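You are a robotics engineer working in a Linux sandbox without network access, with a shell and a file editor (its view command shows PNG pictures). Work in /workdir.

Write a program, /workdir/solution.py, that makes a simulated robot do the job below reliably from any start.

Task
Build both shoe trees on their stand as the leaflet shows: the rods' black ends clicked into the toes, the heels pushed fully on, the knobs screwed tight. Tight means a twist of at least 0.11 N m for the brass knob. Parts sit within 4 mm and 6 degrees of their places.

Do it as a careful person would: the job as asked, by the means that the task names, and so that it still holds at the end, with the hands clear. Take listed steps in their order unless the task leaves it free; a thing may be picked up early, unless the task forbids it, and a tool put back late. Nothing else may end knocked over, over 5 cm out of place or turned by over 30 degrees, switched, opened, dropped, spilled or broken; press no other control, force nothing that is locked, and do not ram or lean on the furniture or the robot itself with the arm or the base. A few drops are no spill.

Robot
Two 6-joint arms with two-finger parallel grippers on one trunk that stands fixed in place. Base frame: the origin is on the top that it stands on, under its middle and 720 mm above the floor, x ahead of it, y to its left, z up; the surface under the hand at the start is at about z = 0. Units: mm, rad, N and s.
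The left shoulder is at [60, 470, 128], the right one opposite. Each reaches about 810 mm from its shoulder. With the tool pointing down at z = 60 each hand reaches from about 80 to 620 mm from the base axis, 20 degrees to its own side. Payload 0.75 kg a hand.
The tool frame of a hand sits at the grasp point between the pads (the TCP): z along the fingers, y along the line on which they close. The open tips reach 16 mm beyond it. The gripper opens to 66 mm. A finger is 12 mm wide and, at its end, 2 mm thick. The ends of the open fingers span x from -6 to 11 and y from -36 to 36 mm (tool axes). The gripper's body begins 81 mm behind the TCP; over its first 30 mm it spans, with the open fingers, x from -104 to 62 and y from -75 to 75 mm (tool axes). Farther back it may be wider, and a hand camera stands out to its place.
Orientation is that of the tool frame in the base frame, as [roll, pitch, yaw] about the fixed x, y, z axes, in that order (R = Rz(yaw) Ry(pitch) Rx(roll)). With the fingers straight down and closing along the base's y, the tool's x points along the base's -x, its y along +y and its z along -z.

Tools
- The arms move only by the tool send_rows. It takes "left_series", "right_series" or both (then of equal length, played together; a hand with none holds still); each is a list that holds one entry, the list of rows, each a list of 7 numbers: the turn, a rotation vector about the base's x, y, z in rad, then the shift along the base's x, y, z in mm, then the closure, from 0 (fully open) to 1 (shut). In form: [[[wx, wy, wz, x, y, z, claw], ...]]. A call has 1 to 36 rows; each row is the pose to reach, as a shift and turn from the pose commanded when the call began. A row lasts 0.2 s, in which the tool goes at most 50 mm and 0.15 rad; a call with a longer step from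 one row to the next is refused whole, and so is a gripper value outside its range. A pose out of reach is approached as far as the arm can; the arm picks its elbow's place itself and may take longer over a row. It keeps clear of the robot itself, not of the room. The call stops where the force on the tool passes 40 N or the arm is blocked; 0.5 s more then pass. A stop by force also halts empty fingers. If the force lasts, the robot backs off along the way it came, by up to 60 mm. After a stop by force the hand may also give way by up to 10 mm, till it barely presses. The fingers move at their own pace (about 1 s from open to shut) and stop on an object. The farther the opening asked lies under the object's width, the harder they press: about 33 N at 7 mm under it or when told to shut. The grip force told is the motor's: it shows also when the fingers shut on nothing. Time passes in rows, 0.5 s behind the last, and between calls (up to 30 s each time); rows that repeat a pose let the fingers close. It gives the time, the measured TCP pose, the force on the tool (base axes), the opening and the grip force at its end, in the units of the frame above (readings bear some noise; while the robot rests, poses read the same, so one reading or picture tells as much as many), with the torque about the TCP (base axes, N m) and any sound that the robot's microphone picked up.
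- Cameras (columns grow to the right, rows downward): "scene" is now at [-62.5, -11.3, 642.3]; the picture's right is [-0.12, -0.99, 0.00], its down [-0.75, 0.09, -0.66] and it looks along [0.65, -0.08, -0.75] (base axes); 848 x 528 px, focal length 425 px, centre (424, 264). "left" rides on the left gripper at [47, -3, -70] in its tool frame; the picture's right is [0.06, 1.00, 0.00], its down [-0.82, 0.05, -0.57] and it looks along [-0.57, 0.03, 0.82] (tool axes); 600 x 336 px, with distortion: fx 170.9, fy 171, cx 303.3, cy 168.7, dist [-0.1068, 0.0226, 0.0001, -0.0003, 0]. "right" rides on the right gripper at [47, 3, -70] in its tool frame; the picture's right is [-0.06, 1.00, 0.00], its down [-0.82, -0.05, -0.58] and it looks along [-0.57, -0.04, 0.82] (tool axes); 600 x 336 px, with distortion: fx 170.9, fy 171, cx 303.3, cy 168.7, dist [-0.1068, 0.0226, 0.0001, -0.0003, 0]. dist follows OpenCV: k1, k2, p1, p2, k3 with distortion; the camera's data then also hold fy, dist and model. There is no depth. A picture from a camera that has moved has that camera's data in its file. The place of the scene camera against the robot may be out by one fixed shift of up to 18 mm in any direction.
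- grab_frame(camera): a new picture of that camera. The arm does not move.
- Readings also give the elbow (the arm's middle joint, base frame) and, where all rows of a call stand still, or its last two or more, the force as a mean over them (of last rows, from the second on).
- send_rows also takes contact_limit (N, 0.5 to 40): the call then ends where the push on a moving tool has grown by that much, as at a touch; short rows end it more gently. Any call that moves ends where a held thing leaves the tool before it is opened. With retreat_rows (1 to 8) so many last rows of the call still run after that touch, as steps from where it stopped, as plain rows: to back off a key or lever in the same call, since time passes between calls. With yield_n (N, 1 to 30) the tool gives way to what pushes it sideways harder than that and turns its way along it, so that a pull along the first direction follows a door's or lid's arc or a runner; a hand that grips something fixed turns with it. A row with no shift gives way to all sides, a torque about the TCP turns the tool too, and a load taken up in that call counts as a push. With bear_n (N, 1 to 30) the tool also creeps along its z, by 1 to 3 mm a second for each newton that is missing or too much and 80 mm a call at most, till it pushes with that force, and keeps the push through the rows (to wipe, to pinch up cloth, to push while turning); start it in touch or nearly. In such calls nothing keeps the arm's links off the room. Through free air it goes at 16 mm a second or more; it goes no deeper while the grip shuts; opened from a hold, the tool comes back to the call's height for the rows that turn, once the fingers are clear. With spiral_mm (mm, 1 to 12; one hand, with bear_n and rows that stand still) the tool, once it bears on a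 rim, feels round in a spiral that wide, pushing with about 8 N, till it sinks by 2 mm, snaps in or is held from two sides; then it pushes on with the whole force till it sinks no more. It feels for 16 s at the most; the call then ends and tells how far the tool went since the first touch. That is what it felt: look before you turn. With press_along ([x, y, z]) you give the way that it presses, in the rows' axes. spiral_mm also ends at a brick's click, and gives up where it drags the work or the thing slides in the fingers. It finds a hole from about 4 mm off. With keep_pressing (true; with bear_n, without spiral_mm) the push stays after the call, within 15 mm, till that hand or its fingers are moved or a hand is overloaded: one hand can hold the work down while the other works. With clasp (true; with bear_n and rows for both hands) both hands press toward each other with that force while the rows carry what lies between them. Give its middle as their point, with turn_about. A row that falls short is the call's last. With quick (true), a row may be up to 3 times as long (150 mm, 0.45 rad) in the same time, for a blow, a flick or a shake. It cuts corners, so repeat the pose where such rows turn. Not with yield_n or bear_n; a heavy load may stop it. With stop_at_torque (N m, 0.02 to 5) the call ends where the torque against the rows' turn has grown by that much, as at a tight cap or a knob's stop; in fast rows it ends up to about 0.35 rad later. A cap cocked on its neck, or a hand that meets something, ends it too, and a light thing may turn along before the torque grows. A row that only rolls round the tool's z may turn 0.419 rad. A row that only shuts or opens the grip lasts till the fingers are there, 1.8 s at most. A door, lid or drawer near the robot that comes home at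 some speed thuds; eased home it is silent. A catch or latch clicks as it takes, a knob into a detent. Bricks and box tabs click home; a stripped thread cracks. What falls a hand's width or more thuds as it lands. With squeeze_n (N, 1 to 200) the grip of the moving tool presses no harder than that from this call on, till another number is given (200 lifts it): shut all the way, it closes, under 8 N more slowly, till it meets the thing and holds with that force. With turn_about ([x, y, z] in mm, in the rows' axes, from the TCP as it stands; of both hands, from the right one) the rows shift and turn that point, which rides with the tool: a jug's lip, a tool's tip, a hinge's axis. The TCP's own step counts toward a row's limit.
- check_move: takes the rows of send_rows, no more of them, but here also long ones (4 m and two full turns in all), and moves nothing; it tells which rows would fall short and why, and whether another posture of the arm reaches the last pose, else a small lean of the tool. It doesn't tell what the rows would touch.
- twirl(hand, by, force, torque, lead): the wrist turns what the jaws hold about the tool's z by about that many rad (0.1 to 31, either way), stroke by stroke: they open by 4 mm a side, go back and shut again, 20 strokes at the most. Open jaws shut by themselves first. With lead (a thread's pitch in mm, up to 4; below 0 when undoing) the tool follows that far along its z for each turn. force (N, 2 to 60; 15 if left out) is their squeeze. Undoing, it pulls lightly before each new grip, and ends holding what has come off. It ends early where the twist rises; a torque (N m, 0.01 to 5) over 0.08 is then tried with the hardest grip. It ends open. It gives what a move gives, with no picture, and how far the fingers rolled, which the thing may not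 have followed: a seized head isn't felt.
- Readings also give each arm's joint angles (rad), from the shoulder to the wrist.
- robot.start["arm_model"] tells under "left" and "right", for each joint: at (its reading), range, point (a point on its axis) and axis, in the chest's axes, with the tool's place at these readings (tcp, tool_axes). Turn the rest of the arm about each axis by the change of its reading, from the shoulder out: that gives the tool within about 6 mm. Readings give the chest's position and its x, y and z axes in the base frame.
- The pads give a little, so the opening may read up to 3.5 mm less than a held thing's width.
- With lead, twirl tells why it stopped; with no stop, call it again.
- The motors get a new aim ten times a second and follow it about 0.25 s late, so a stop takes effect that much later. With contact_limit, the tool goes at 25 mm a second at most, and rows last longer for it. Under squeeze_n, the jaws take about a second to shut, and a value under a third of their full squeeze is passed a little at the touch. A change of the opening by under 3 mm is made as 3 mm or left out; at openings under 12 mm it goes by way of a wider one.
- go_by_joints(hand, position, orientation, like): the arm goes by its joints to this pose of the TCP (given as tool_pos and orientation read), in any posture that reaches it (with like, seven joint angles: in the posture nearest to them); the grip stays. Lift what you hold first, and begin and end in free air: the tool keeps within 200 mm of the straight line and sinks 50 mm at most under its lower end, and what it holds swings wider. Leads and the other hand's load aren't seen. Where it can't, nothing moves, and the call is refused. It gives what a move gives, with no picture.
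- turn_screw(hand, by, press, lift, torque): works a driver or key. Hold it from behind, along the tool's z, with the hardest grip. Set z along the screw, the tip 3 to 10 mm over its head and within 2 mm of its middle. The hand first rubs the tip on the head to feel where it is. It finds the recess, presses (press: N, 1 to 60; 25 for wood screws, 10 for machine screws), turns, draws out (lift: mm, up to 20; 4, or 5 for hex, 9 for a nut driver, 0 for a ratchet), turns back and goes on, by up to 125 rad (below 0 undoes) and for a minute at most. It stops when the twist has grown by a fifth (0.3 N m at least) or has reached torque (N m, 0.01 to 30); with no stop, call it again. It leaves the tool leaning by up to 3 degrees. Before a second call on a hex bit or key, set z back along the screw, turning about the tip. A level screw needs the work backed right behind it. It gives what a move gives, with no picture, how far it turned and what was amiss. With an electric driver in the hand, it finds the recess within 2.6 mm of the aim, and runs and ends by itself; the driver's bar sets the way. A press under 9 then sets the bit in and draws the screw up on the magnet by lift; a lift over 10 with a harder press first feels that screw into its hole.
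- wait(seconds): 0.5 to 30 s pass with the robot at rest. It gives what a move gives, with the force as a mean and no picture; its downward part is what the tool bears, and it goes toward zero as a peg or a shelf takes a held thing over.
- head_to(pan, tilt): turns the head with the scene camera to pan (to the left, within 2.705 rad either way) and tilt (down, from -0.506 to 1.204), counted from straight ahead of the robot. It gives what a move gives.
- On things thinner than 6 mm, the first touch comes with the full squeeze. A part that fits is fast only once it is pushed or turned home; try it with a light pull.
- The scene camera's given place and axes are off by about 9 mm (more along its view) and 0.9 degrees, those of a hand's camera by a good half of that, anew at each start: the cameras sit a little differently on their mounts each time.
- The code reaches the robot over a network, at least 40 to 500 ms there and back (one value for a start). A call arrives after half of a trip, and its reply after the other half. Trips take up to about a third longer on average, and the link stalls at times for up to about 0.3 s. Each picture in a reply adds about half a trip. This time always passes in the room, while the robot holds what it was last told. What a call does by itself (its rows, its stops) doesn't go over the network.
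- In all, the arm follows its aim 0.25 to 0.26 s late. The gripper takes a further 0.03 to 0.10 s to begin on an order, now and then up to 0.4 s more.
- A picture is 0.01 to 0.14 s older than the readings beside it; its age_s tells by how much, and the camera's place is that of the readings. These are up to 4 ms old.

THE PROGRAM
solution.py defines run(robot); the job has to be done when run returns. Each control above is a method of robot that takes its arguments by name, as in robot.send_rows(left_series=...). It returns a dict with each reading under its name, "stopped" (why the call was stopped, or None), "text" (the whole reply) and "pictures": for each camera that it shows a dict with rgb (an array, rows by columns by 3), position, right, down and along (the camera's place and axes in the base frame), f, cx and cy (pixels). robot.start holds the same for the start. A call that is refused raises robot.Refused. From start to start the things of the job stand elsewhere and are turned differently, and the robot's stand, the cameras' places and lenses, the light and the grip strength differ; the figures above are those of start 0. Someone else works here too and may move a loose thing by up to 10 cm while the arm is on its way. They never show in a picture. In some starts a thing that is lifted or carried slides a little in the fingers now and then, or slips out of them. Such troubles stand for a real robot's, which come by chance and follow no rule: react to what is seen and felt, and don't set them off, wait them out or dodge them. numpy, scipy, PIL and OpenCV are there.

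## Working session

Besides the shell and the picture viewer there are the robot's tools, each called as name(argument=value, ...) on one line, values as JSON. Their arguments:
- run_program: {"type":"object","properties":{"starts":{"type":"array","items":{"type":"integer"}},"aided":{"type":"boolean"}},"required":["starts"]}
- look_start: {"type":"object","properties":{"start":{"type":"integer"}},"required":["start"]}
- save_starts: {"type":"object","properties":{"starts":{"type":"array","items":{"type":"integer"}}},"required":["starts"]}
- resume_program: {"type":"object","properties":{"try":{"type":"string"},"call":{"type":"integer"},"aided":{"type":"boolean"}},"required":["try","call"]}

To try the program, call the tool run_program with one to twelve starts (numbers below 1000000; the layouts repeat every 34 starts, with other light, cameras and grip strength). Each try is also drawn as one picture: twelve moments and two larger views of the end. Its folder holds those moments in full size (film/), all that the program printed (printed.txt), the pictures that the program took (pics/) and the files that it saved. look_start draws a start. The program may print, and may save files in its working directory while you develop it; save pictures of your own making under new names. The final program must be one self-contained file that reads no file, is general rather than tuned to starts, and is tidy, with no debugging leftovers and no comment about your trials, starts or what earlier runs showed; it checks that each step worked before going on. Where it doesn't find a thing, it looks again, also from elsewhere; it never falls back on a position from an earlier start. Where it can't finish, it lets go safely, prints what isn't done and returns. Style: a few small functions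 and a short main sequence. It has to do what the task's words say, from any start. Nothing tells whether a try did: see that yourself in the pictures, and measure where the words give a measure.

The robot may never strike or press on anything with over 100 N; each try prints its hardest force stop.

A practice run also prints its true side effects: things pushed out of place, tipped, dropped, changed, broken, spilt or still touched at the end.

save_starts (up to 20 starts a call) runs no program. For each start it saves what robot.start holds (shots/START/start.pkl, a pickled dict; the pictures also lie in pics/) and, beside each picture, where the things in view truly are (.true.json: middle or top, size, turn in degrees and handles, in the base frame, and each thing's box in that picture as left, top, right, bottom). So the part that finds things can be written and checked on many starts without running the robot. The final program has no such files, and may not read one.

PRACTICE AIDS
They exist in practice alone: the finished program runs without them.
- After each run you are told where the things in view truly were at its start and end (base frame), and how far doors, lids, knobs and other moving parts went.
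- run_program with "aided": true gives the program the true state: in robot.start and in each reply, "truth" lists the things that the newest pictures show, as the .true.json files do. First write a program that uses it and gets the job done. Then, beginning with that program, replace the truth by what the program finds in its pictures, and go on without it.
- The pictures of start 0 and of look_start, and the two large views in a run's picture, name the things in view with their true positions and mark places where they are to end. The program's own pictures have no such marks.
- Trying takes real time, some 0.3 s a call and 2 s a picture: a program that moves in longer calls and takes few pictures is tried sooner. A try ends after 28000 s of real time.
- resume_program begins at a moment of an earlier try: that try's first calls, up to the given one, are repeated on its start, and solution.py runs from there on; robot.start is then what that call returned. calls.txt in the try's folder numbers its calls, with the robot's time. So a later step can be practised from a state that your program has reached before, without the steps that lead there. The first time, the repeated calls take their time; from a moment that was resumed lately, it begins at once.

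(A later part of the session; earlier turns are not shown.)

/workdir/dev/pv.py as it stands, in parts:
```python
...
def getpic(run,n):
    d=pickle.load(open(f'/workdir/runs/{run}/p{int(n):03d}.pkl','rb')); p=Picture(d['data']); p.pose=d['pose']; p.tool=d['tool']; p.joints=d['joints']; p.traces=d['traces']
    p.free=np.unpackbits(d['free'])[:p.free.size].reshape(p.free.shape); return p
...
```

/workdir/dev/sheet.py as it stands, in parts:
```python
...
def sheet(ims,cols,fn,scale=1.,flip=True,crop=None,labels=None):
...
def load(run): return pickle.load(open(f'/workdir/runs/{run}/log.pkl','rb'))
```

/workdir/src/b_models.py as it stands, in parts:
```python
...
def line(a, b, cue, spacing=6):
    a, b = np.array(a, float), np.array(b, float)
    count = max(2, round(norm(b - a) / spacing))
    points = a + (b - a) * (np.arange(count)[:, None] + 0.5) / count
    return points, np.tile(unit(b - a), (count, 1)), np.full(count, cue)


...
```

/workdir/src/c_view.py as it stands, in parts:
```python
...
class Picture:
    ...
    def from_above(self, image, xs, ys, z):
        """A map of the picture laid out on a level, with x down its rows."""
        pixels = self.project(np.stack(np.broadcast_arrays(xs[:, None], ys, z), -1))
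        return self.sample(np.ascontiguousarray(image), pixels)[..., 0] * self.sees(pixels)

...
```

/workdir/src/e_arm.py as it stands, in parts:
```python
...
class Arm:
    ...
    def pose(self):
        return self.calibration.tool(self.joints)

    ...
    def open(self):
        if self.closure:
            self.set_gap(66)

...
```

```bash
cd /workdir; cat dev/hooks.py dev/go.py dev/core.py dev/lg.sh dev/pv.py dev/z1.py
```

```text
# ======== development hooks ========
import pickle as _pk, traceback as _tb, os as _os, time as _tm
np.set_printoptions(precision=1, suppress=True, linewidth=200)
_OUT = open('log.txt', 'w'); _ST = dict(depth=0, calls=0, t=0., pics=[], robot=None)
def _f(v):
    if isinstance(v, np.ndarray) and v.shape == (4, 4):
        R = v[:3, :3]
        return '<%.1f %.1f %.1f | h%.1f z(%.1f %.1f %s)>' % (*v[:3, 3], heading(v), *np.degrees(np.arcsin(np.clip(R[:2, 2], -1, 1))), '+' if R[2, 2] > 0 else '-')
    if isinstance(v, Fit): return 'Fit(%.2f n%d %s %s)' % (v.share, v.count, _f(getattr(v, 'pose', '')), v.x * [1, 1, 1, 57.3, 57.3, 57.3] if len(v.x) == 6 else '')
    if isinstance(v, type): return v.__name__
    if isinstance(v, Arm): return v.name
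    if isinstance(v, Picture): return 'pic%s' % getattr(v, 'n', '')
    if isinstance(v, (list, tuple)): return '[' + ' '.join(_f(x) for x in v[:8]) + ']'
    if isinstance(v, np.ndarray): return str(v) if v.size <= 8 else 'arr'
    if isinstance(v, (float, np.floating)): return '%.2f' % v
    if isinstance(v, (int, str, bool, np.bool_, np.integer)) or v is None: return str(v)
    return ''
def note(*a): print('%d %.0fs' % (_ST['calls'], _ST['t']), ' ' * _ST['depth'] + ' '.join(_f(x) for x in a), file=_OUT, flush=True)
def _loud(e): note('   !', str(e))
_finit = Failed.__init__
Failed.__init__ = lambda s, *a: (Exception.__init__(s, *a), _loud(s))[0]
def _trace(owner, name, enter=False, extra=None):
    d = owner if isinstance(owner, dict) else None
    if (name not in d) if d is not None else not hasattr(owner, name): return
    fn = d[name] if d is not None else getattr(owner, name)
    def w(*a, **k):
        if enter: note('>', name, *a)
        _ST['depth'] += 1
        try: r = fn(*a, **k)
        finally: _ST['depth'] -= 1
        if not _ST.get('mute'): note(name, *(() if enter else a), '->', r, *(extra(a, k, r) if extra else ()))
        return r
    if d is not None: d[name] = w
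    else: setattr(owner, name, w)
class _Proxy:
    def __init__(s, r): s._r = r; s.start = r.start; s.Refused = r.Refused
    def __getattr__(s, n):
        fn = getattr(s._r, n)
        def w(**k):
            r = fn(**k)
            if n == 'check_move':
                _ST['calls'] += 1
                if 'short' in r['text']: note('  # check', r['text'][:110])
                return r
            _ST['calls'] += 1; _ST['t'] = r.get('time', _ST['t']); _ST['last'] = r
            opts = {a: b for a, b in k.items() if 'series' not in a}
            tail = [l for l in r['text'].split('\n') if l.strip() and not l.startswith(('time', 'left', 'right', 'chest', 'head', 'stops so far', 'hardest press'))]
            if n != 'grab_frame' and (r.get('stopped') or tail and tail != _ST.get('plain') or set(opts) - {'squeeze_n', 'seconds'}):
                note('  #', n, str(opts), 'STOP' if r.get('stopped') else '', ' / '.join(tail)[:400], str([a for a, b in r.items() if not a.startswith(('time', 'left', 'right', 'chest', 'head', 'text', 'stop', 'pictures', 'truth'))])[:200])
            if 'truth' in r: _ST['truth'] = r['truth']
            return r
        return w
_grab = grab
def grab(robot, camera):
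    r = robot.grab_frame(camera=camera); d = r['pictures'][camera]; p = Picture(d); p.n = len(_ST['pics']); p.traces = []; p.cam = camera
    _flush(); _ST['pics'].append(p); p.data = d; p.truth = r.get('truth'); return p
def _flush():
    for p in _ST['pics']:
        if p is not None:
            _pk.dump(dict(data=p.data, cam=p.cam, pose=p.pose, tool=getattr(p, 'tool', None), joints=getattr(p, 'joints', None), free=np.packbits(p.free), traces=p.traces[-4:], t=_ST['t'], truth=p.truth), open('p%03d.pkl' % p.n, 'wb'))
    _ST['pics'][:] = [None] * len(_ST['pics'])
_init = Fit.__init__
def _fit(s, picture, *a, **k):
    _init(s, picture, *a, **k)
    if hasattr(s, 'trace') and hasattr(picture, 'traces') and not _ST.get('mute'): picture.traces.append(s.trace)
Fit.__init__ = _fit
def _muted(name):
    if name not in globals(): return
    fn = globals()[name]
    def w(*a, **k):
        m = _ST.get('mute'); _ST['mute'] = True
        try: r = fn(*a, **k)
        finally: _ST['mute'] = m
        if name == 'recognise' and r is not None: fit_part(a[0], a[1], r, spread((.3, .3)))
        return r
    globals()[name] = w
def _where(a, k, r):
    arm = a[0]; e = step_between(a[1], arm.pose) * [1, 1, 1, 57.3, 57.3, 57.3]
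    return 'err', e, 'F', np.array(_ST['last'].get(arm.name + '_force', [0.]), float), 'gap', arm.gap
_G = globals()
for _n in ('recognise', 'fit_stand'): _muted(_n)
_muted('recognise_knob')
for _n in ('fit_part', 'sightings', 'recognise', 'recognise_knob', 'find_stand', 'rod_guesses'): _trace(_G, _n)
_trace(Bench, 'anchor')
for _n in ('calibrate', 'seat_toe', 'insert_rod', 'mount_heel', 'start_knob', 'tighten_knob', 'fetch_knob', 'true_up'): _trace(_G, _n, True)
for _n in ('move', 'settle'): _trace(Arm, _n, extra=_where)
_trace(Arm, 'set_gap', extra=lambda a, k, r: ('gap', a[0].gap, 'N', r[a[0].name + '_grip_force']))
if 0: _trace(Arm, 'press', extra=lambda a, k, r: (a[0].pose, 'F', np.array(_ST['last'].get(a[0].name + '_force', [0.]), float), 'gap', a[0].gap))
for _n in ('fit_stand', 'fit_fingers'): _trace(Calibration, _n)
for _n in ('find', 'take', 'examine', 'clear', 'press'): _trace(Bench, _n, True)
for _n in ('choose',): _trace(Bench, _n)
_send = Arm.send; _SENDS = []
def _s(self, aims, *a, **k):
    a0, q0 = self.aim, self.joints; r = _send(self, aims, *a, **k)
    _SENDS.append(dict(arm=self.name, call=_ST['calls'], a0=a0, q0=q0, aim=aims[-1], q=self.joints, doubt=self.doubt.copy(), sag=self.sag.copy(), F=r[self.name + '_force'], M=r[self.name + '_torque'], k=k, n=len(aims), gap=self.gap, J=self.chain.forward(self.joints, True)[1], lag0=self.lag(self.joints, 0), text=r['text']))
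    return r
Arm.send = _s
def _plain(o):
    if isinstance(o, (Bench, Arm, Chain, Calibration)): return {'__': type(o).__name__, **{k: _plain(v) for k, v in vars(o).items() if k not in ('robot', 'arms', 'hold', 'other')}}
    return o
def checkpoint(bench, name, **extra):
    d = _plain(bench); d['placed'] = {(k[0].__name__, *k[1:]): T for k, T in bench.placed.items()}; d['loose'] = []; d['extra'] = extra; d['time'] = _ST['t']
    _pk.dump(d, open('cp_%s.pkl' % name, 'wb')); note('CHECKPOINT', name, 'call', _ST['calls'])
def restore(robot, path):
    def build(d):
        o = object.__new__(_G[d['__']])
        for k, v in d.items(): setattr(o, k, build(v) if isinstance(v, dict) and '__' in v else v)
        return o
    b = build(_pk.load(open(path, 'rb'))); b.placed = {(_G[k[0]], *k[1:]): T for k, T in b.placed.items()}
    b.sighted, b.misses = [], 0
    b.robot = b.left.robot = b.right.robot = robot; b.arms = b.left, b.right; b.left.hold = b.right.hold = None; b.left.other, b.right.other = b.right, b.left
    return b
def truth(kind, T, picture=None):
    things = _ST.get('truth')
    if not things: return
    things = things['things'] if isinstance(things, dict) else things
    stand = [t for t in things if t['name'] == 'shoe tree stand']
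    if stand: _ST['stand'] = stand[0]
    stand = _ST.get('stand'); S = inv(shift(*stand['centre'][:2]) @ turn(z=(stand['yaw'] + 45) % 90 - 45))
    mine = apply(T, dict(rod=(0, -38, 0), heel=(0, 0, 26), knob=(0, 0, 11), toe=(0, 57.5, 26))[kind])
    near = sorted(((norm(apply(S, t['centre']) - mine), k) for k, t in enumerate(things) if kind in t['name']))
    if near:
        t = things[near[0][1]]; note('TRUTH', kind, 'true', apply(S, t['centre']), 'mine-true', mine - apply(S, t['centre']), 'yaw', t.get('yaw'), 'tilt', t.get('tilt'), 'stand', str(stand['centre']), stand['yaw'], T)
_run = run
def run(robot):
    try: (_G.get('dev_run') or _run)(_Proxy(robot))
    except Exception: note(_tb.format_exc()); print(_tb.format_exc()[-400:])
    _pk.dump(_SENDS, open('sends.pkl', 'wb')); _flush(); note('END cpu', _tm.process_time())

def resume(robot, pattern):
    import glob
    def off(path):
        d = _pk.load(open(path, 'rb'))
        return sum(norm(d[n]['told'][:3, 3] - robot.start[n + '_tool_pos']) for n in ('left', 'right')) + abs(d.get('time', 0) - robot.start['time'])
    path = min(sorted(glob.glob('/workdir/runs/' + pattern), reverse=True), key=off)
    note('RESUMED', path, off(path)); return restore(robot, path), path
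def dev_run(robot):
    import glob
    bench, path = resume(robot, '*/cp_*.pkl')
    todo = list(steps())[-int(path.split('cp_')[1][:-4]):]
    while todo:
        persist(bench, *todo[0][1:])
        todo.pop(0)
        checkpoint(bench, str(len(todo)))
    bench.clear()
import glob,sys,pickle
sys.path.insert(0,'/workdir/dev')
from sheet import *
_src={f.split('/')[-1]:open(f).read() for f in sorted(glob.glob('/workdir/src/*.py'))}
for k in sorted(_src): exec(compile(_src[k],k,'exec'))
np.set_printoptions(precision=2,suppress=True,linewidth=170)
def reading(r,n): return pose(r[n+'_tool_pos'],Rotation.from_euler('xyz',r[n+'_orientation']).as_matrix())
def show(rgb,traces,sc=2):
    im=cv2.resize(np.uint8(np.clip(rgb,0,255)),None,fx=sc,fy=sc,interpolation=cv2.INTER_CUBIC)
    for px,found,good in traces:
        for u,g in zip(px,good):
            if np.abs(u).max()<3000: cv2.circle(im,tuple(np.int32((u+.5)*sc*16-8)),10,(0,255,0) if g else (255,0,0),-1,cv2.LINE_AA,4)
    return im
def oldmask(p,gap):
    h=(gap-66)*.86
    p.hide([(0,168),(130,168),(238-h,136),(252-h,138),(210-h*1.8,275),(170-h*2,336),(0,336)],6); p.hide([(600,170),(470,175),(360+h,138),(348+h,142),(385+h*1.8,285),(420+h*2,336),(600,336)],6)
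def replay(run,name,stand=shift(345,-25,0),verbose=False):
    s,L=load(run); ch=Chain(s['arm_model'][name],np.array([0,0,128.]))
    mount=inv(reading(s,name))@Picture(s['pictures'][name]).pose; cal=Calibration(ch,mount,stand); out={}
    for rnd in (0,1):
      if rnd: cal.cov=cal.cov*9+Calibration(ch,mount,stand).cov*.002
      for i,l in enumerate(L):
        if l['cam']!=name: continue
        p=Picture(l['pic']); q=ch.inverse(p.pose@inv(mount),l['q']); p.gap=l['r'][name+'_finger_gap']; oldmask(p,p.gap)
        p.free[cv2.dilate(p.maps[...,CEDAR],np.ones((5,5)))>.7]=0
        before=cal.camera(q); p.joints=q
        f=cal.fit_stand(p); p.pose=cal.camera(q); p.fit=f; p.q=q; p.tool=cal.tool(q)
        p.free[:]=1; oldmask(p,p.gap)
        if verbose and not rnd: print(i,round(f.share,2),f.count,step_between(before,p.pose)*[1,1,1,57,57,57])
        out[i]=p
    return cal,out
#!/bin/bash
# lg.sh run from-pattern grep-pattern
awk "/$2/{f=1} f" /workdir/runs/$1/log.txt | grep -E "${3:-.}" | sed -E 's/ arr//; s/ -> True//; s/  +/ /g' | cut -c1-${4:-210}
"""pv.py run n1 n2 ... [-c size] : sheet of logged pictures with fit traces"""
import sys; from core import *
def getpic(run,n):
    d=pickle.load(open(f'/workdir/runs/{run}/p{int(n):03d}.pkl','rb')); p=Picture(d['data']); p.pose=d['pose']; p.tool=d['tool']; p.joints=d['joints']; p.traces=d['traces']
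    p.free=np.unpackbits(d['free'])[:p.free.size].reshape(p.free.shape); return p
if __name__=='__main__':
    a=sys.argv[1:]; size=None
    if '-c' in a: k=a.index('-c'); size=int(a[k+1]); a=a[:k]+a[k+2:]
    ims=[];lab=[]
    for x in a:
        if '_start' in x: run=x; continue
        p=getpic(run,x); rgb=255*(np.clip(p.rgb,0,255)/255)**.8*(1-.15*(1-p.free[...,None])*np.array([1,1,0])); lab.append(x)
        if size:
            sc=max(1,round(400/size)); im=show(rgb,p.traces[-1:],sc); c=np.median(p.traces[-1][0],0) if p.traces else np.array([300,168])
            c=np.int32(np.clip(c,size/2,np.array(rgb.shape[1::-1])-size/2)*sc); h=size*sc//2; ims.append(im[c[1]-h:c[1]+h,c[0]-h:c[0]+h])
        else: ims.append(cv2.resize(show(rgb,p.traces,2),(750,420),interpolation=cv2.INTER_AREA))
    sheet(ims,min(len(ims),4 if size else 2),'/workdir/v/a.png',flip=False,labels=lab)
import sys; from pv import *
# z1.py run x0 y0 x1 y1 scale n...
run=sys.argv[1]; x0,y0,x1,y1,sc=map(int,sys.argv[2:7]); ims=[]; lab=[]
for a in sys.argv[7:]:
    if '_start' in a: run=a; continue
    p=getpic(run,a.rstrip('r')); rgb=255*(np.clip(p.data['rgb'] if hasattr(p,'data') else p.rgb,0,255)/255)**.7
    ims.append(show(rgb,[] if a.endswith('r') else p.traces[-1:],sc)[y0*sc:y1*sc,x0*sc:x1*sc]); lab.append(a)
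sheet(ims,min(len(ims),max(1,1600//((x1-x0)*sc))),'/workdir/v/a.png',flip=False,labels=lab)
```

View /workdir/start0/pics/000_scene.png

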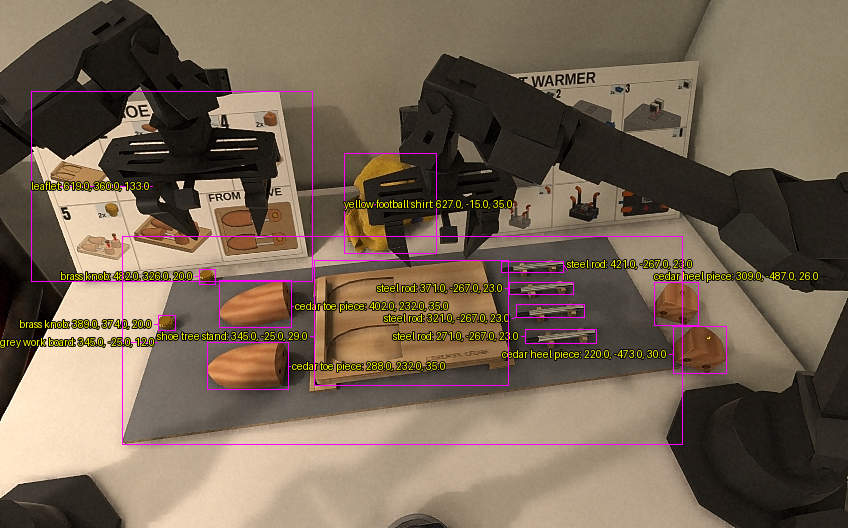

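```bash
cd /workdir; ls runs; ls runs/020_start3 | head -30; grep -c . runs/020_start*/log.txt; grep CHECKPOINT runs/020_start{3,28,5,11}/log.txt; cat dev/t30.py; python - <<'E'
import json,glob
f=sorted(glob.glob('/workdir/shots/3/**/*.true.json',recursive=True)); print(f)
d=json.load(open(f[-1])); 
for t in (d['things'] if isinstance(d,dict) else d): print(t)
E
```

```text
003_start11
004_start0
005_start0
005_start1
006_start0
006_start1
006_start2
006_start3
006_start4
007_start0
008_start0
008_start5
008_start6
009_start0
009_start5
009_start6
010_start0
011_start0
011_start5
011_start6
012_start6
013_start0
013_start5
013_start6
014_start0
015_start0
015_start25
015_start5
015_start6
016_start11
016_start16
016_start27
016_start28
017_start6
018_start6
019_start6
020_start1
020_start11
020_start16
020_start2
020_start27
020_start28
020_start3
020_start5
calls.txt
cp_12.pkl
cp_13.pkl
cp_14.pkl
film
film.png
log.txt
p000.pkl
p001.pkl
p002.pkl
p003.pkl
p004.pkl
p005.pkl
p006.pkl
p007.pkl
p008.pkl
p009.pkl
p010.pkl
p011.pkl
p012.pkl
p013.pkl
p014.pkl
p015.pkl
p016.pkl
p017.pkl
p018.pkl
p019.pkl
p020.pkl
p021.pkl
p022.pkl
runs/020_start1/log.txt:1158
runs/020_start11/log.txt:1354
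runs/020_start16/log.txt:1168
runs/020_start2/log.txt:1312
runs/020_start27/log.txt:1163
runs/020_start28/log.txt:730
runs/020_start3/log.txt:704
runs/020_start5/log.txt:1034
runs/020_start3/log.txt:49 154s CHECKPOINT 14 call 49
runs/020_start3/log.txt:86 209s CHECKPOINT 13 call 86
runs/020_start3/log.txt:121 261s CHECKPOINT 12 call 121
runs/020_start28/log.txt:49 152s CHECKPOINT 14 call 49
runs/020_start28/log.txt:84 207s CHECKPOINT 13 call 84
runs/020_start28/log.txt:120 261s CHECKPOINT 12 call 120
runs/020_start28/log.txt:300 627s CHECKPOINT 11 call 300
runs/020_start5/log.txt:49 172s CHECKPOINT 14 call 49
runs/020_start5/log.txt:84 237s CHECKPOINT 13 call 84
runs/020_start5/log.txt:146 361s CHECKPOINT 12 call 146
runs/020_start5/log.txt:303 718s CHECKPOINT 11 call 303
runs/020_start5/log.txt:340 802s CHECKPOINT 10 call 340
runs/020_start5/log.txt:391 935s CHECKPOINT 9 call 391
runs/020_start5/log.txt:428 1019s CHECKPOINT 8 call 428
runs/020_start5/log.txt:513 1221s CHECKPOINT 7 call 513
runs/020_start5/log.txt:582 1378s CHECKPOINT 6 call 582
runs/020_start5/log.txt:717 1749s CHECKPOINT 5 call 717
runs/020_start11/log.txt:49 153s CHECKPOINT 14 call 49
runs/020_start11/log.txt:84 206s CHECKPOINT 13 call 84
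runs/020_start11/log.txt:120 260s CHECKPOINT 12 call 120
runs/020_start11/log.txt:202 407s CHECKPOINT 11 call 202
runs/020_start11/log.txt:274 533s CHECKPOINT 10 call 274
runs/020_start11/log.txt:353 693s CHECKPOINT 9 call 353
runs/020_start11/log.txt:424 856s CHECKPOINT 8 call 424
runs/020_start11/log.txt:493 989s CHECKPOINT 7 call 493
runs/020_start11/log.txt:566 1150s CHECKPOINT 6 call 566
runs/020_start11/log.txt:656 1363s CHECKPOINT 5 call 656
runs/020_start11/log.txt:791 1667s CHECKPOINT 4 call 791
runs/020_start11/log.txt:934 1985s CHECKPOINT 3 call 934
runs/020_start11/log.txt:1097 2318s CHECKPOINT 2 call 1097
runs/020_start11/log.txt:1102 2323s CHECKPOINT 1 call 1102
runs/020_start11/log.txt:1107 2328s CHECKPOINT 0 call 1107
import sys,re,numpy as np,glob
for f in sorted(glob.glob(f'/workdir/runs/{sys.argv[1]}*/log.txt')):
  out=[]
  for l in open(f):
    if re.search(r'> take +right Rod',l): tot=np.zeros(3); n=0; first=None
    m=re.search(r' tip Fit\(([\d.]+).*\) \[(.*?)\]$',l)
    if m and float(m[1])>.5: tot+=np.array(m[2].split(),float)
    m=re.search(r'TIP \[(.*?)\] \[(.*?)\]',l)
    if m:
        a,t=np.array(m[1].split(),float),np.array(m[2].split(),float)
        if t[1]<2.5: n+=1
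        if t[1]>8 and first is None:
            first=1
            out.append('miss%d corr %.1f vis(%.1f %.1f) kin %.1f'%(n,tot[0],(t+a)[0],(t+a)[2],(t+a-tot)[0]))
  print(f.split('/')[-2],' | '.join(out))
['/workdir/shots/3/pics/000_left.true.json', '/workdir/shots/3/pics/000_right.true.json', '/workdir/shots/3/pics/000_scene.true.json']
{'name': 'cedar toe piece', 'centre': [288.0, 232.0, 35.0], 'size': [66.0, 52.0, 115.0], 'yaw': -5.0, 'tilt': 90, 'foot_top_z': [9.0, 61.0], 'box': [235, 244, 309, 285]}
{'name': 'cedar heel piece', 'centre': [329.0, -439.0, 35.0], 'size': [52.0, 52.0, 52.0], 'yaw': -34.0, 'tilt': 0, 'foot_top_z': [9.0, 61.0], 'box': [632, 198, 678, 240]}
{'name': 'cedar toe piece', 'centre': [402.0, 232.0, 35.0], 'size': [66.0, 52.0, 115.0], 'yaw': 5.0, 'tilt': 90, 'foot_top_z': [9.0, 61.0], 'box': [244, 185, 311, 228]}
{'name': 'cedar heel piece', 'centre': [190.0, -315.0, 34.0], 'size': [52.0, 52.0, 52.0], 'yaw': -52.0, 'tilt': 13, 'foot_top_z': [0.0, 67.0], 'box': [582, 273, 632, 317]}
{'name': 'steel rod', 'centre': [271.0, -267.0, 23.0], 'size': [10.0, 10.0, 116.0], 'yaw': 0.0, 'tilt': 90, 'foot_top_z': [17.0, 29.0], 'box': [532, 249, 601, 258]}
{'name': 'steel rod', 'centre': [321.0, -267.0, 23.0], 'size': [10.0, 10.0, 116.0], 'yaw': 0.0, 'tilt': 90, 'foot_top_z': [17.0, 29.0], 'box': [527, 225, 593, 234]}
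{'name': 'brass knob', 'centre': [452.0, 384.0, 20.0], 'size': [23.0, 23.0, 22.0], 'yaw': 151.0, 'tilt': 0, 'foot_top_z': [9.0, 32.0], 'box': [189, 186, 205, 201]}
{'name': 'steel rod', 'centre': [371.0, -267.0, 23.0], 'size': [10.0, 10.0, 116.0], 'yaw': 0.0, 'tilt': 90, 'foot_top_z': [17.0, 29.0], 'box': [521, 202, 586, 211]}
{'name': 'steel rod', 'centre': [421.0, -267.0, 23.0], 'size': [10.0, 10.0, 116.0], 'yaw': 0.0, 'tilt': 90, 'foot_top_z': [17.0, 29.0], 'box': [516, 181, 578, 189]}
{'name': 'brass knob', 'centre': [472.0, 192.0, 20.0], 'size': [23.0, 23.0, 22.0], 'yaw': 44.0, 'tilt': 0, 'foot_top_z': [9.0, 32.0], 'box': [295, 172, 309, 186]}
{'name': 'shoe tree stand', 'centre': [345.0, -25.0, 29.0], 'size': [300.0, 200.0, 39.0], 'yaw': -90.0, 'tilt': 0, 'foot_top_z': [9.0, 48.0], 'box': [333, 176, 515, 285]}
{'name': 'grey work board', 'centre': [345.0, -25.0, 12.0], 'size': [840.0, 290.0, 24.0], 'yaw': -90.0, 'tilt': 0, 'foot_top_z': [0.0, 24.0], 'box': [163, 159, 680, 325]}
{'name': 'yellow football shirt', 'centre': [627.0, -15.0, 35.0], 'corners': [[729.0, -79.0, 8.0], [665.0, 70.0, 10.0], [518.0, 53.0, 4.0], [599.0, -115.0, 6.0]], 'top_z': 127.0, 'own_corners': [[546.0, -11.0, 2.0], [622.0, 8.0, 1.0], [643.0, -113.0, 1.0], [566.0, 58.0, 3.0]], 'lies_open': 0.17, 'neck': [719.0, -68.0, 2.0], 'box': [363, 64, 455, 164]}
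{'name': 'leaflet', 'centre': [615.0, 344.0, 133.0], 'size': [420.0, 193.0, 265.0], 'yaw': -88.0, 'tilt': 0, 'foot_top_z': [0.0, 265.0], 'box': [66, 0, 337, 181]}
```

```bash
cd /workdir; python dev/t30.py 020; dev/lg.sh 020_start3 "CHECKPOINT 12" "TIP|before|MISHAP|mouth|TRUTH| tip |set_gap right|!|STOP" 170 | head -90
```

```text
020_start1 miss0 corr 0.2 vis(-1.1 -1.2) kin -1.3 | miss0 corr -0.2 vis(-1.0 -1.0) kin -0.8 | miss0 corr 0.5 vis(-0.3 -1.4) kin -0.8 | miss0 corr -0.1 vis(-1.4 -1.3) kin -1.3
020_start11 miss4 corr 0.2 vis(1.8 -1.6) kin 1.6 | miss4 corr -0.6 vis(1.5 -0.5) kin 2.1 | miss3 corr -0.6 vis(1.2 -2.4) kin 1.8 | miss0 corr 0.0 vis(0.8 -1.6) kin 0.8
020_start16 miss3 corr 0.4 vis(0.6 -2.2) kin 0.2 | miss0 corr 0.4 vis(0.3 -1.1) kin -0.1 | miss1 corr -0.8 vis(-0.1 -1.7) kin 0.7 | miss0 corr -1.1 vis(-1.0 -1.7) kin 0.1
020_start2 miss4 corr 1.0 vis(1.5 -1.5) kin 0.5 | miss0 corr 0.5 vis(0.7 -0.7) kin 0.2 | miss4 corr -1.2 vis(0.7 -1.8) kin 1.9 | miss1 corr -1.3 vis(-0.3 -1.9) kin 1.0
020_start27 miss2 corr 0.5 vis(0.5 0.3) kin -0.0 | miss2 corr -1.1 vis(0.7 0.3) kin 1.8 | miss1 corr 0.5 vis(1.8 -1.0) kin 1.3 | miss1 corr -0.8 vis(0.5 -0.4) kin 1.3
020_start28 miss1 corr -0.7 vis(1.0 -1.6) kin 1.7 | miss1 corr -0.7 vis(0.8 -0.7) kin 1.5
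020_start3 miss0 corr 0.9 vis(-0.4 -0.3) kin -1.3 | miss0 corr 1.1 vis(-1.0 -1.5) kin -2.1
020_start5 miss1 corr 1.3 vis(0.5 -0.8) kin -0.8 | miss0 corr 1.6 vis(0.3 -0.4) kin -1.3 | miss0 corr 0.0 vis(0.2 -1.0) kin 0.2 | miss0 corr -0.3 vis(-0.5 -0.7) kin -0.2
142 310s set_gap right 28 -> gap 28.20 N 0.10
150 327s set_gap right 0 -> gap 8.60 N 24.10
153 334s tip Fit(0.75 n21 <-45.1 0.1 20.1 | h89.9 z(-14.1 0.0 -)> [ 0. -0. -0. -0. -0.7 -0.1]) [-0.1 -0. 0.8]
156 338s tip Fit(0.75 n21 <-45.0 -0.7 20.5 | h90.6 z(-14.5 -0.1 -)> [-0. -0.2 0. 0. 0.4 0.7]) [ 1. 0. -0.5]
156 338s mouth Fit(1.00 n16 <63.6 13.9 47.4 | h0.0 z(-25.0 0.0 +)> [-0.4 -0. 0.6 -0. -0. -0. ])
156 338s TRUTH rod true [ 65. -73. 46.] mine-true [-0.1 0. 0.1] yaw 0.00 tilt 89 stand [344.0, -25.0, 29.0] -90.00 <65.2 -35.0 46.0 | h-0.5 z(-24.7 0.3 +)>
158 342s tip at [-0.8 -5.3 -1.4]
159 344s TIP [0 0 0] [-0.3 4.9 0. ] [-10.20 -14.60 0.30]
160 345s TIP [0 0 0] [-0.4 10. -0.3] [-10.10 -14.00 -1.20]
161 347s before 8 [-0.6 20. -0.2] [-9.00 -14.20 0.40]
162 349s before 12 [-0.2 20.9 -0.2] [-9.30 -21.10 -1.60]
163 350s before 15 [ 0.9 22. -0.2] [-10.70 -27.90 -1.20]
164 352s before 18 [ 1.1 24.5 0.4] [-6.80 -22.80 0.50]
165 354s before 21 [ 1.6 29.2 1.6] [-10.80 -32.00 -2.60]
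168 360s tip Fit(0.84 n21 <-43.8 0.8 24.8 | h89.0 z(-19.7 0.3 -)> [-0.1 0.2 -0.1 -0. -3.8 -1.5]) [-2. -0.3 -6.3]
171 364s tip Fit(0.96 n24 <-43.8 0.0 24.7 | h89.8 z(-19.7 0.1 -)> [-0. -0.2 0. 0. -0. 0.8]) [1.1 0. 0. ]
171 364s mouth Fit(1.00 n16 <65.1 13.9 47.3 | h0.0 z(-25.0 0.0 +)> [ 1.1 -0. 0.5 -0. -0. -0. ])
171 364s TRUTH rod true [ 65. -80. 44.] mine-true [-0.4 6.9 0.9] yaw 1.00 tilt 93 stand [344.0, -25.0, 29.0] -90.00 <64.8 -35.1 44.9 | h-0.4 z(-24.6 0.2 +)>
173 367s tip at [ 0.2 -6.6 -0.1]
174 369s TIP [0 0 0] [-0.8 4.3 0. ] [-9.70 -13.40 0.20]
175 371s TIP [0 0 0] [-1.3 10. -2. ] [-10.00 -13.20 -0.40]
176 373s before 8 [-1.6 19.3 -2.1] [-9.40 -14.10 -1.00]
177 374s before 12 [-2.2 23.9 0.6] [-6.70 -14.70 0.30]
178 376s before 15 [-2.2 28.1 3.3] [-5.30 -17.50 1.40]
181 382s tip Fit(1.00 n22 <-42.0 1.2 29.1 | h88.6 z(-25.1 0.7 -)> [-0. 0.2 -0.1 -0. -3.5 -1.2]) [-1.6 -0.3 -6.6]
184 388s tip Fit(0.68 n15 <-42.0 0.9 29.0 | h88.9 z(-25.0 0.5 -)> [ 0. -0. -0. 0. -0.1 0.3]) [ 0.4 -0. 0.1]
184 388s mouth Fit(1.00 n16 <63.7 13.9 47.0 | h0.0 z(-25.0 0.0 +)> [-0.3 -0. 0.2 -0. -0. -0. ])
184 388s TRUTH rod true [ 66. -79. 45.] mine-true [-1.4 5.5 1.4] yaw 0.00 tilt 93 stand [344.0, -26.0, 29.0] -90.00 <64.7 -35.5 46.4 | h-0.1 z(-25.1 -0.0 +)>
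186 391s tip at [-1.3 -6.6 -0.2]
187 393s TIP [0. 0. 1.2] [-0.5 5.2 -0.6] [-9.90 -12.80 -0.30]
188 395s TIP [0. 0. 1.2] [-0.2 8.2 -3.6] [-11.40 -19.00 0.70]
189 397s before 8 [ 2.8 10.2 -7.1] [-16.70 -29.70 4.60]
190 398s before 12 [ 1.9 10.5 -7.3] [-9.40 -18.90 3.70]
191 400s before 15 [ 2. 11.4 -7.9] [-14.30 -31.30 1.40]
192 402s before 18 [ 1.7 13.2 -7.7] [-9.50 -27.10 2.70]
193 403s before 21 [ 1.1 17.2 -7.2] [-7.70 -23.70 2.40]
194 405s before 24 [ 0.2 23.6 -4.8] [-11.80 -27.50 0.20]
195 406s before 24 [-0.9 33.3 1. ] [-7.00 -26.00 2.10]
198 413s tip Fit(0.81 n13 <-37.2 -0.4 37.2 | h90.3 z(-36.0 -0.0 -)> [-0.1 -0.3 -0.1 0. -4. 1.3]) [ 1.6 -1.3 -13.3]
201 423s tip Fit(0.93 n14 <-36.2 0.1 38.5 | h89.6 z(-37.9 0.4 -)> [ 0. 0.1 0. -0. 1.8 -0.7]) [-0.8 -0.1 -2.3]
201 423s mouth Fit(1.00 n16 <64.8 13.9 46.8 | h0.0 z(-25.0 0.0 +)> [ 0.7 -0. -0.1 -0. -0. -0. ])
201 423s TRUTH rod true [ 68. -107. 42.] mine-true [-2.2 31.5 2.8] yaw 3.00 tilt 97 stand [344.0, -25.0, 29.0] -90.00 <66.0 -37.6 43.1 | h-0.3 z(-25.4 2.4 +)>
203 427s tip at [-0.3 -6.8 -0.8]
204 429s TIP [ 0. 0. -1.2] [ 0.9 4.9 -1.2] [-7.00 -6.90 5.90]
205 431s TIP [ 0. 0. -1.2] [ 0.7 11.2 -0.3] [-5.50 -4.90 4.20]
206 433s before 8 [ 0.7 19. -1. ] [-8.50 -10.80 5.20]
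207 434s before 12 [-4.4 27. 3.5] [-10.80 -9.40 3.70]
211 442s tip Fit(0.85 n11 <-34.3 0.3 40.7 | h89.5 z(-41.3 0.5 -)> [-0.1 0. -0.1 -0. -5.6 -0.2]) [-0.2 -0.1 -4.1]
214 448s tip Fit(0.92 n11 <-33.6 0.5 41.5 | h89.2 z(-42.5 0.7 -)> [ 0. 0. 0. -0. 1.2 -0.2]) [-0.3 -0. -1.5]
214 448s mouth Fit(1.00 n16 <64.0 13.9 46.8 | h0.0 z(-25.0 0.0 +)> [-0. -0. -0. -0. -0. -0.])
214 448s TRUTH rod true [ 68. -103. 42.] mine-true [-1.4 30.1 2.5] yaw 2.00 tilt 96 stand [344.0, -26.0, 29.0] -90.00 <67.2 -34.9 43.5 | h-0.9 z(-24.8 1.7 +)>
216 452s tip at [-1.4 -6.6 -1.5]
217 454s TIP [1.2 0. 0. ] [-1.9 4.4 -0.8] [-9.00 -10.00 3.10]
218 455s TIP [1.2 0. 0. ] [-1.6 10.1 -1.6] [-8.90 -8.20 4.30]
219 457s before 8 [-2.4 20.3 -1.3] [-9.60 -11.60 4.50]
220 459s before 12 [-7.6 27.2 2.8] [-6.30 -7.70 3.70]
223 465s tip Fit(0.82 n9 <-32.6 0.2 42.6 | h89.5 z(-44.3 0.6 -)> [-0.1 -0. -0.1 0. -4.2 0.2]) [ 0.3 -0. -2.1]
226 470s tip Fit(0.82 n9 <-32.8 0.2 42.4 | h89.6 z(-44.0 0.6 -)> [ 0. -0. -0. 0. -0.4 0.1]) [ 0.1 -0. 0.5]
226 470s mouth Fit(0.94 n15 <63.9 13.9 46.5 | h0.0 z(-25.0 0.0 +)> [-0.2 -0. -0.3 -0. -0. -0. ])
226 470s TRUTH rod true [ 68. -105. 42.] mine-true [-2. 30.6 3.3] yaw 1.00 tilt 97 stand [344.0, -26.0, 29.0] -90.00 <66.0 -36.4 45.5 | h0.0 z(-24.6 -0.2 +)>
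228 473s tip at [-1. -5.9 -0.9]
229 475s TIP [-1.2 0. 0. ] [-0.5 5.2 -1.3] [-9.80 -10.80 3.60]
230 477s TIP [-1.2 0. 0. ] [-0.1 10.9 -1.5] [-9.50 -10.40 3.80]
231 479s before 8 [-0.7 21.4 -1.5] [-8.60 -11.30 3.20]
232 480s before 12 [-5.8 29.2 3.2] [-9.10 -10.30 3.00]
233 485s ! the rod did not click into the toe
233 485s MISHAP the rod did not click into the toe
241 502s set_gap right 20 -> gap 19.50 N 0.10
251 536s set_gap right 66 -> gap 65.90 N 0.10
270 581s set_gap right 28 -> gap 28.20 N 0.10
278 597s set_gap right 0 -> gap 8.60 N 24.10
281 605s tip Fit(0.96 n25 <-45.5 -0.8 19.7 | h90.8 z(-15.4 -0.2 -)> [-0.1 -0.1 -0. 0. -2.9 0.8]) [ 1.1 0. -0.1]
284 609s tip Fit(0.96 n25 <-45.5 -0.8 19.6 | h90.8 z(-15.3 -0.2 -)> [-0. -0. 0. 0. -0.1 -0. ]) [-0. 0. 0.1]
284 609s mouth Fit(1.00 n16 <63.2 16.2 47.3 | h0.2 z(-25.0 -0.1 +)> [-0.6 -0. 0.5 -0. -0. -0. ])
284 609s TRUTH rod true [ 64. -73. 46.] mine-true [-0.3 2.2 0.2] yaw 1.00 tilt 90 stand [343.0, -27.0, 29.0] -90.00 <63.2 -32.8 46.2 | h0.8 z(-24.8 -0.4 +)>
286 613s tip at [ 0.3 -6.5 -0.5]
287 615s TIP [0 0 0] [-0.7 5.6 -1.8] [-8.60 -12.00 -0.70]
288 616s TIP [0 0 0] [-1. 10.5 -1.5] [-9.00 -14.60 -1.00]
289 618s before 8 [-0.7 20.6 -1.3] [-8.40 -13.50 2.10]
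290 620s before 12 [-0.2 22. -1.6] [-6.40 -17.90 1.00]
291 621s before 15 [ 0.4 23.6 -2.4] [-11.10 -27.70 -0.80]
292 623s before 18 [ 0.8 28.3 -1.2] [-6.20 -21.00 2.00]
295 629s tip Fit(0.88 n21 <-44.2 -0.4 23.8 | h90.3 z(-20.4 -0.2 -)> [-0.1 0. -0. -0. -3.9 -0.4]) [-0.6 -0.2 -6.2]
298 634s tip Fit(1.00 n25 <-44.9 -0.7 22.1 | h90.6 z(-18.4 -0.3 -)> [-0. -0.1 -0. 0. -2. 0.3]) [ 0.4 -0. 2.5]
298 634s mouth Fit(1.00 n16 <64.4 16.2 47.4 | h0.2 z(-25.0 -0.1 +)> [ 0.6 -0. 0.5 -0. -0. -0. ])
298 634s TRUTH rod true [ 64. -79. 46.] mine-true [-0.5 8.2 0.4] yaw 2.00 tilt 93 stand [343.0, -27.0, 29.0] -90.00 <62.9 -32.8 47.7 | h0.8 z(-24.5 -2.1 +)>
300 637s tip at [-0.6 -5.6 -0.5]
301 639s TIP [0 0 0] [ 0.4 4.8 -0.5] [-10.20 -13.60 0.70]
302 640s TIP [0 0 0] [ 0.5 10.2 -2. ] [-11.10 -15.20 -0.30]
303 642s before 8 [-0.1 20.2 -1.5] [-10.00 -14.50 0.90]
```

```bash
cd /workdir; cat > dev/t35.py <<'E'
import sys,re,numpy as np,glob
for f in sorted(glob.glob(f'/workdir/runs/{sys.argv[1]}*/log.txt')):
  print(f.split('/')[-2]); out=[]; pre=None
  for l in open(f):
    if re.search(r'> take +right Rod',l):
        if out: print('   ',' '.join(out))
        out=[]
    m=re.search(r'tip at \[(.*?)\]',l)
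    if m: pre=np.array(m[1].split(),float); stage=0
    m=re.search(r'TIP \[(.*?)\] \[(.*?)\]',l)
    if m:
        a,t=np.array(m[1].split(),float),np.array(m[2].split(),float)
        if stage==0: out.append('%s(%.1f,%.1f>%.1f,%.1f y%.1f)'%('IN' if t[1]>=2.5 else 'x',*(pre+a)[[0,2]],*(t+a)[[0,2]],t[1]))
        stage+=1
    m=re.search(r'before (\d+)',l)
    if m: last=m[1]
    if 'snap' in l and '#' in l: out.append('SNAP'+last)
  print('   ',' '.join(out))
E
python dev/t35.py 020 | cut -c1-260
```

```text
020_start1
    IN(-0.3,0.3>-1.5,-1.0 y4.4) SNAP15
    IN(0.0,0.6>-1.0,-0.9 y4.5) SNAP15
    IN(-0.6,-0.4>-0.3,-1.5 y3.9) SNAP15
    IN(-1.0,-0.4>-1.4,-1.1 y4.6) SNAP12
020_start11
    x(0.4,0.0>1.1,-3.2 y0.4) x(-0.2,-0.3>0.2,-2.3 y0.5) x(-0.7,0.8>0.1,-2.4 y0.9) x(-0.9,-1.6>0.8,-3.6 y1.0) IN(0.0,-1.0>1.8,-1.6 y3.6) SNAP12
    x(-0.8,-0.1>-0.3,-3.0 y0.1) x(0.3,0.0>0.2,-4.2 y-0.7) x(-0.6,1.3>-0.2,-3.4 y-0.6) x(-1.2,-1.9>0.1,-4.1 y-0.8) IN(1.6,-0.6>0.8,-0.7 y3.6) SNAP12
    x(0.1,-0.2>0.5,-4.0 y0.8) x(-1.4,-0.1>0.1,-2.9 y0.8) x(-0.1,0.3>-0.1,-2.6 y1.2) IN(0.0,-2.2>1.2,-2.4 y4.4) SNAP15
    IN(0.1,-0.4>0.8,-1.6 y3.2) SNAP12
020_start16
    x(-0.3,0.1>1.4,-4.0 y0.4) x(0.3,-0.4>-0.3,-3.4 y0.7) x(0.6,0.3>-0.3,-1.4 y0.9) IN(-0.8,-1.8>1.0,-2.2 y4.8) SNAP12
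    IN(-0.9,0.5>0.0,-0.3 y5.6) SNAP12
    x(-1.0,0.1>-0.3,-5.7 y0.3) IN(-1.6,-0.4>-0.5,-1.8 y4.1) SNAP12
    IN(0.4,-0.6>-0.9,-1.7 y4.3) SNAP12
020_start2
    x(-0.9,-0.6>0.1,-3.3 y0.6) x(-1.2,0.7>0.0,-3.2 y0.6) x(-0.5,1.0>-0.4,-2.5 y0.7) x(-0.3,-1.7>0.6,-4.0 y0.5) IN(1.5,-0.3>1.5,-1.5 y4.7) SNAP12
    IN(-0.7,0.3>0.3,-1.1 y3.5) SNAP12
    x(-0.8,-0.7>-0.3,-3.0 y1.5) x(-0.1,0.6>0.2,-2.3 y1.6) x(0.0,0.5>-0.3,-1.8 y1.8) x(0.1,-1.6>0.6,-3.1 y1.9) x(0.7,-0.6>0.2,-2.9 y2.0) x(-1.4,-1.2>-0.4,-1.2 y2.0)
    x(-0.9,-0.3>0.0,-3.7 y1.1) x(-0.8,-0.2>-0.6,-3.8 y1.4) x(-0.1,0.9>-0.1,-2.6 y1.4) x(-1.3,-2.0>0.1,-3.6 y1.2) IN(1.4,-0.2>1.0,-1.5 y4.1) SNAP12
    x(-0.2,-0.1>-0.4,-3.4 y0.6) IN(-0.7,0.5>-0.1,-1.7 y5.1) SNAP12
020_start27
    x(-1.0,-0.7>0.4,-2.2 y0.6) x(0.1,-0.6>0.4,-2.6 y0.7) IN(-1.0,0.5>1.1,0.4 y4.3) SNAP12
    x(-0.3,-0.6>-0.8,-2.0 y1.4) x(-1.0,0.1>-0.4,-2.8 y1.4) IN(-0.5,1.1>0.5,0.5 y3.3) SNAP12
    x(-0.7,-1.2>0.7,-1.6 y2.2) IN(1.2,-0.6>1.9,-1.0 y4.9) SNAP12
    x(-1.7,-0.5>-0.7,-3.5 y1.2) IN(0.6,-0.8>0.9,0.1 y4.5) SNAP12
020_start28
    x(0.1,0.6>1.7,-5.3 y0.3) IN(-0.5,-1.2>1.4,-1.8 y5.2) IN(-0.8,0.5>-0.1,-0.1 y6.2) IN(-2.2,-1.9>-0.5,-2.6 y3.8) IN(0.3,-0.6>0.9,-0.4 y6.8) IN(-3.6,-0.9>-2.0,-0.6 y5.2)
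    x(-1.1,-1.4>0.2,-4.2 y0.2) IN(-0.4,-0.9>1.3,-1.3 y3.1) SNAP18
    
020_start3
    IN(-0.8,-1.4>-0.3,0.0 y4.9) IN(0.2,-0.1>-0.8,0.0 y4.3) IN(-1.3,1.0>-0.5,0.6 y5.2) IN(-0.3,-2.0>0.9,-2.4 y4.9) IN(-0.2,-1.5>-0.7,-0.8 y4.4) IN(-2.2,-0.9>-1.7,-1.3 y5.2)
    IN(0.3,-0.5>-0.7,-1.8 y5.6) IN(-0.6,-0.5>0.4,-0.5 y4.8) IN(-1.2,1.0>0.8,1.8 y4.6) IN(1.0,-0.9>-1.6,-0.4 y5.5) IN(2.6,-0.7>-0.1,-0.1 y5.7) IN(-2.2,-0.1>-2.0,0.2 y5.2)
    
020_start5
    x(-0.3,-1.4>0.7,-3.5 y0.3) x(-0.4,-0.7>1.1,-3.7 y0.3) x(0.3,0.7>0.2,-2.1 y0.8) x(0.2,-1.6>0.6,-3.3 y0.7) x(1.4,0.6>2.1,-2.6 y0.4) x(-2.0,-0.6>-2.2,-2.8 y0.1)
    x(-0.4,-0.8>2.2,-3.8 y0.8) IN(0.5,-0.1>0.8,0.0 y4.6) SNAP15
    IN(-0.3,-0.1>0.2,-0.1 y4.9) SNAP15
    IN(-0.7,-0.1>0.0,-0.8 y4.4) SNAP12
    IN(0.1,0.0>0.1,-0.7 y5.7) SNAP15
```

```bash
cd /workdir; dev/lg.sh 020_start1 "CHECKPOINT 9" "sightings|recognise|examine|take" 200 | head -12
```

```text
260 568s sightings pic65 Rod -> [<-24.0 -204.0 23.0 | h-0.0 z(0.0 0.0 +)> <-180.0 -588.6 23.0 | h84.0 z(0.0 0.0 +)> <96.0 269.2 23.0 | h147.0 z(0.0 0.0 +)> <64.8 308.6 23.0 | h165.0 z(0.0 0.0 +)>]
260 568s > examine right Rod <-24.0 -204.0 23.0 | h-0.0 z(0.0 0.0 +)>
264 580s sightings pic66 Rod -> [<-24.3 -204.0 23.0 | h-3.0 z(0.0 0.0 +)>]
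264 580s recognise pic66 Rod <-24.3 -204.0 23.0 | h-3.0 z(0.0 0.0 +)> -> <-24.3 -203.8 22.9 | h0.1 z(0.0 0.0 +)>
264 580s sightings pic66 Heel -> [<-79.5 -407.4 9.0 | h-0.0 z(0.0 0.0 +)>]
264 580s sightings pic66 Knob -> []
264 580s examine -> <-24.3 -203.8 22.9 | h0.1 z(0.0 0.0 +)>
265 580s > take right Rod <-24.3 -203.8 22.9 | h0.1 z(0.0 0.0 +)> <0.0 -49.2 8.5 | h90.0 z(0.0 15.0 -)>
274 601s take -> 
308 684s sightings pic72 Heel -> [<-75.6 -395.6 9.0 | h-0.0 z(0.0 0.0 +)> <-161.9 -364.0 0.0 | h-0.0 z(0.0 0.0 +)>]
308 684s > examine right Heel <-75.6 -395.6 9.0 | h-0.0 z(0.0 0.0 +)>
312 692s sightings pic73 Heel -> [<-170.2 -352.8 0.0 | h-0.0 z(0.0 0.0 +)> <-74.9 -395.7 9.0 | h-0.0 z(0.0 0.0 +)>]
```

```bash
cd /workdir/dev; cat > t36.py <<'E'
from pv import *
ims=[]
for n in 66,67:
    p=getpic('020_start1',n)
    xs,ys=np.arange(-120,120,.3),np.arange(-320,-160,.3)
    for z in (9,24):
        im=np.dstack([p.from_above(p.rgb[...,k],xs,ys,z) for k in range(3)])
        im=np.uint8(255*(np.clip(im,0,255)/255)**.7).copy()
        for y in range(-320,-160,10): cv2.line(im,(int((y+320)/.3),0),(int((y+320)/.3),12 if y%50 else 30),(255,0,0),1)
        for x in range(-120,120,10): cv2.line(im,(0,int((x+120)/.3)),(12 if x%50 else 30,int((x+120)/.3)),(255,0,0),1)
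        ims.append(im)
    print(p.pose[:3,3])
sheet(ims[:3],3,'/workdir/v/a.png',flip=False,labels=['9','24','9'])
E
python t36.py
```

```text
[ -51.09 -249.25  197.42]
[ -28.44 -339.62  144.03]
```

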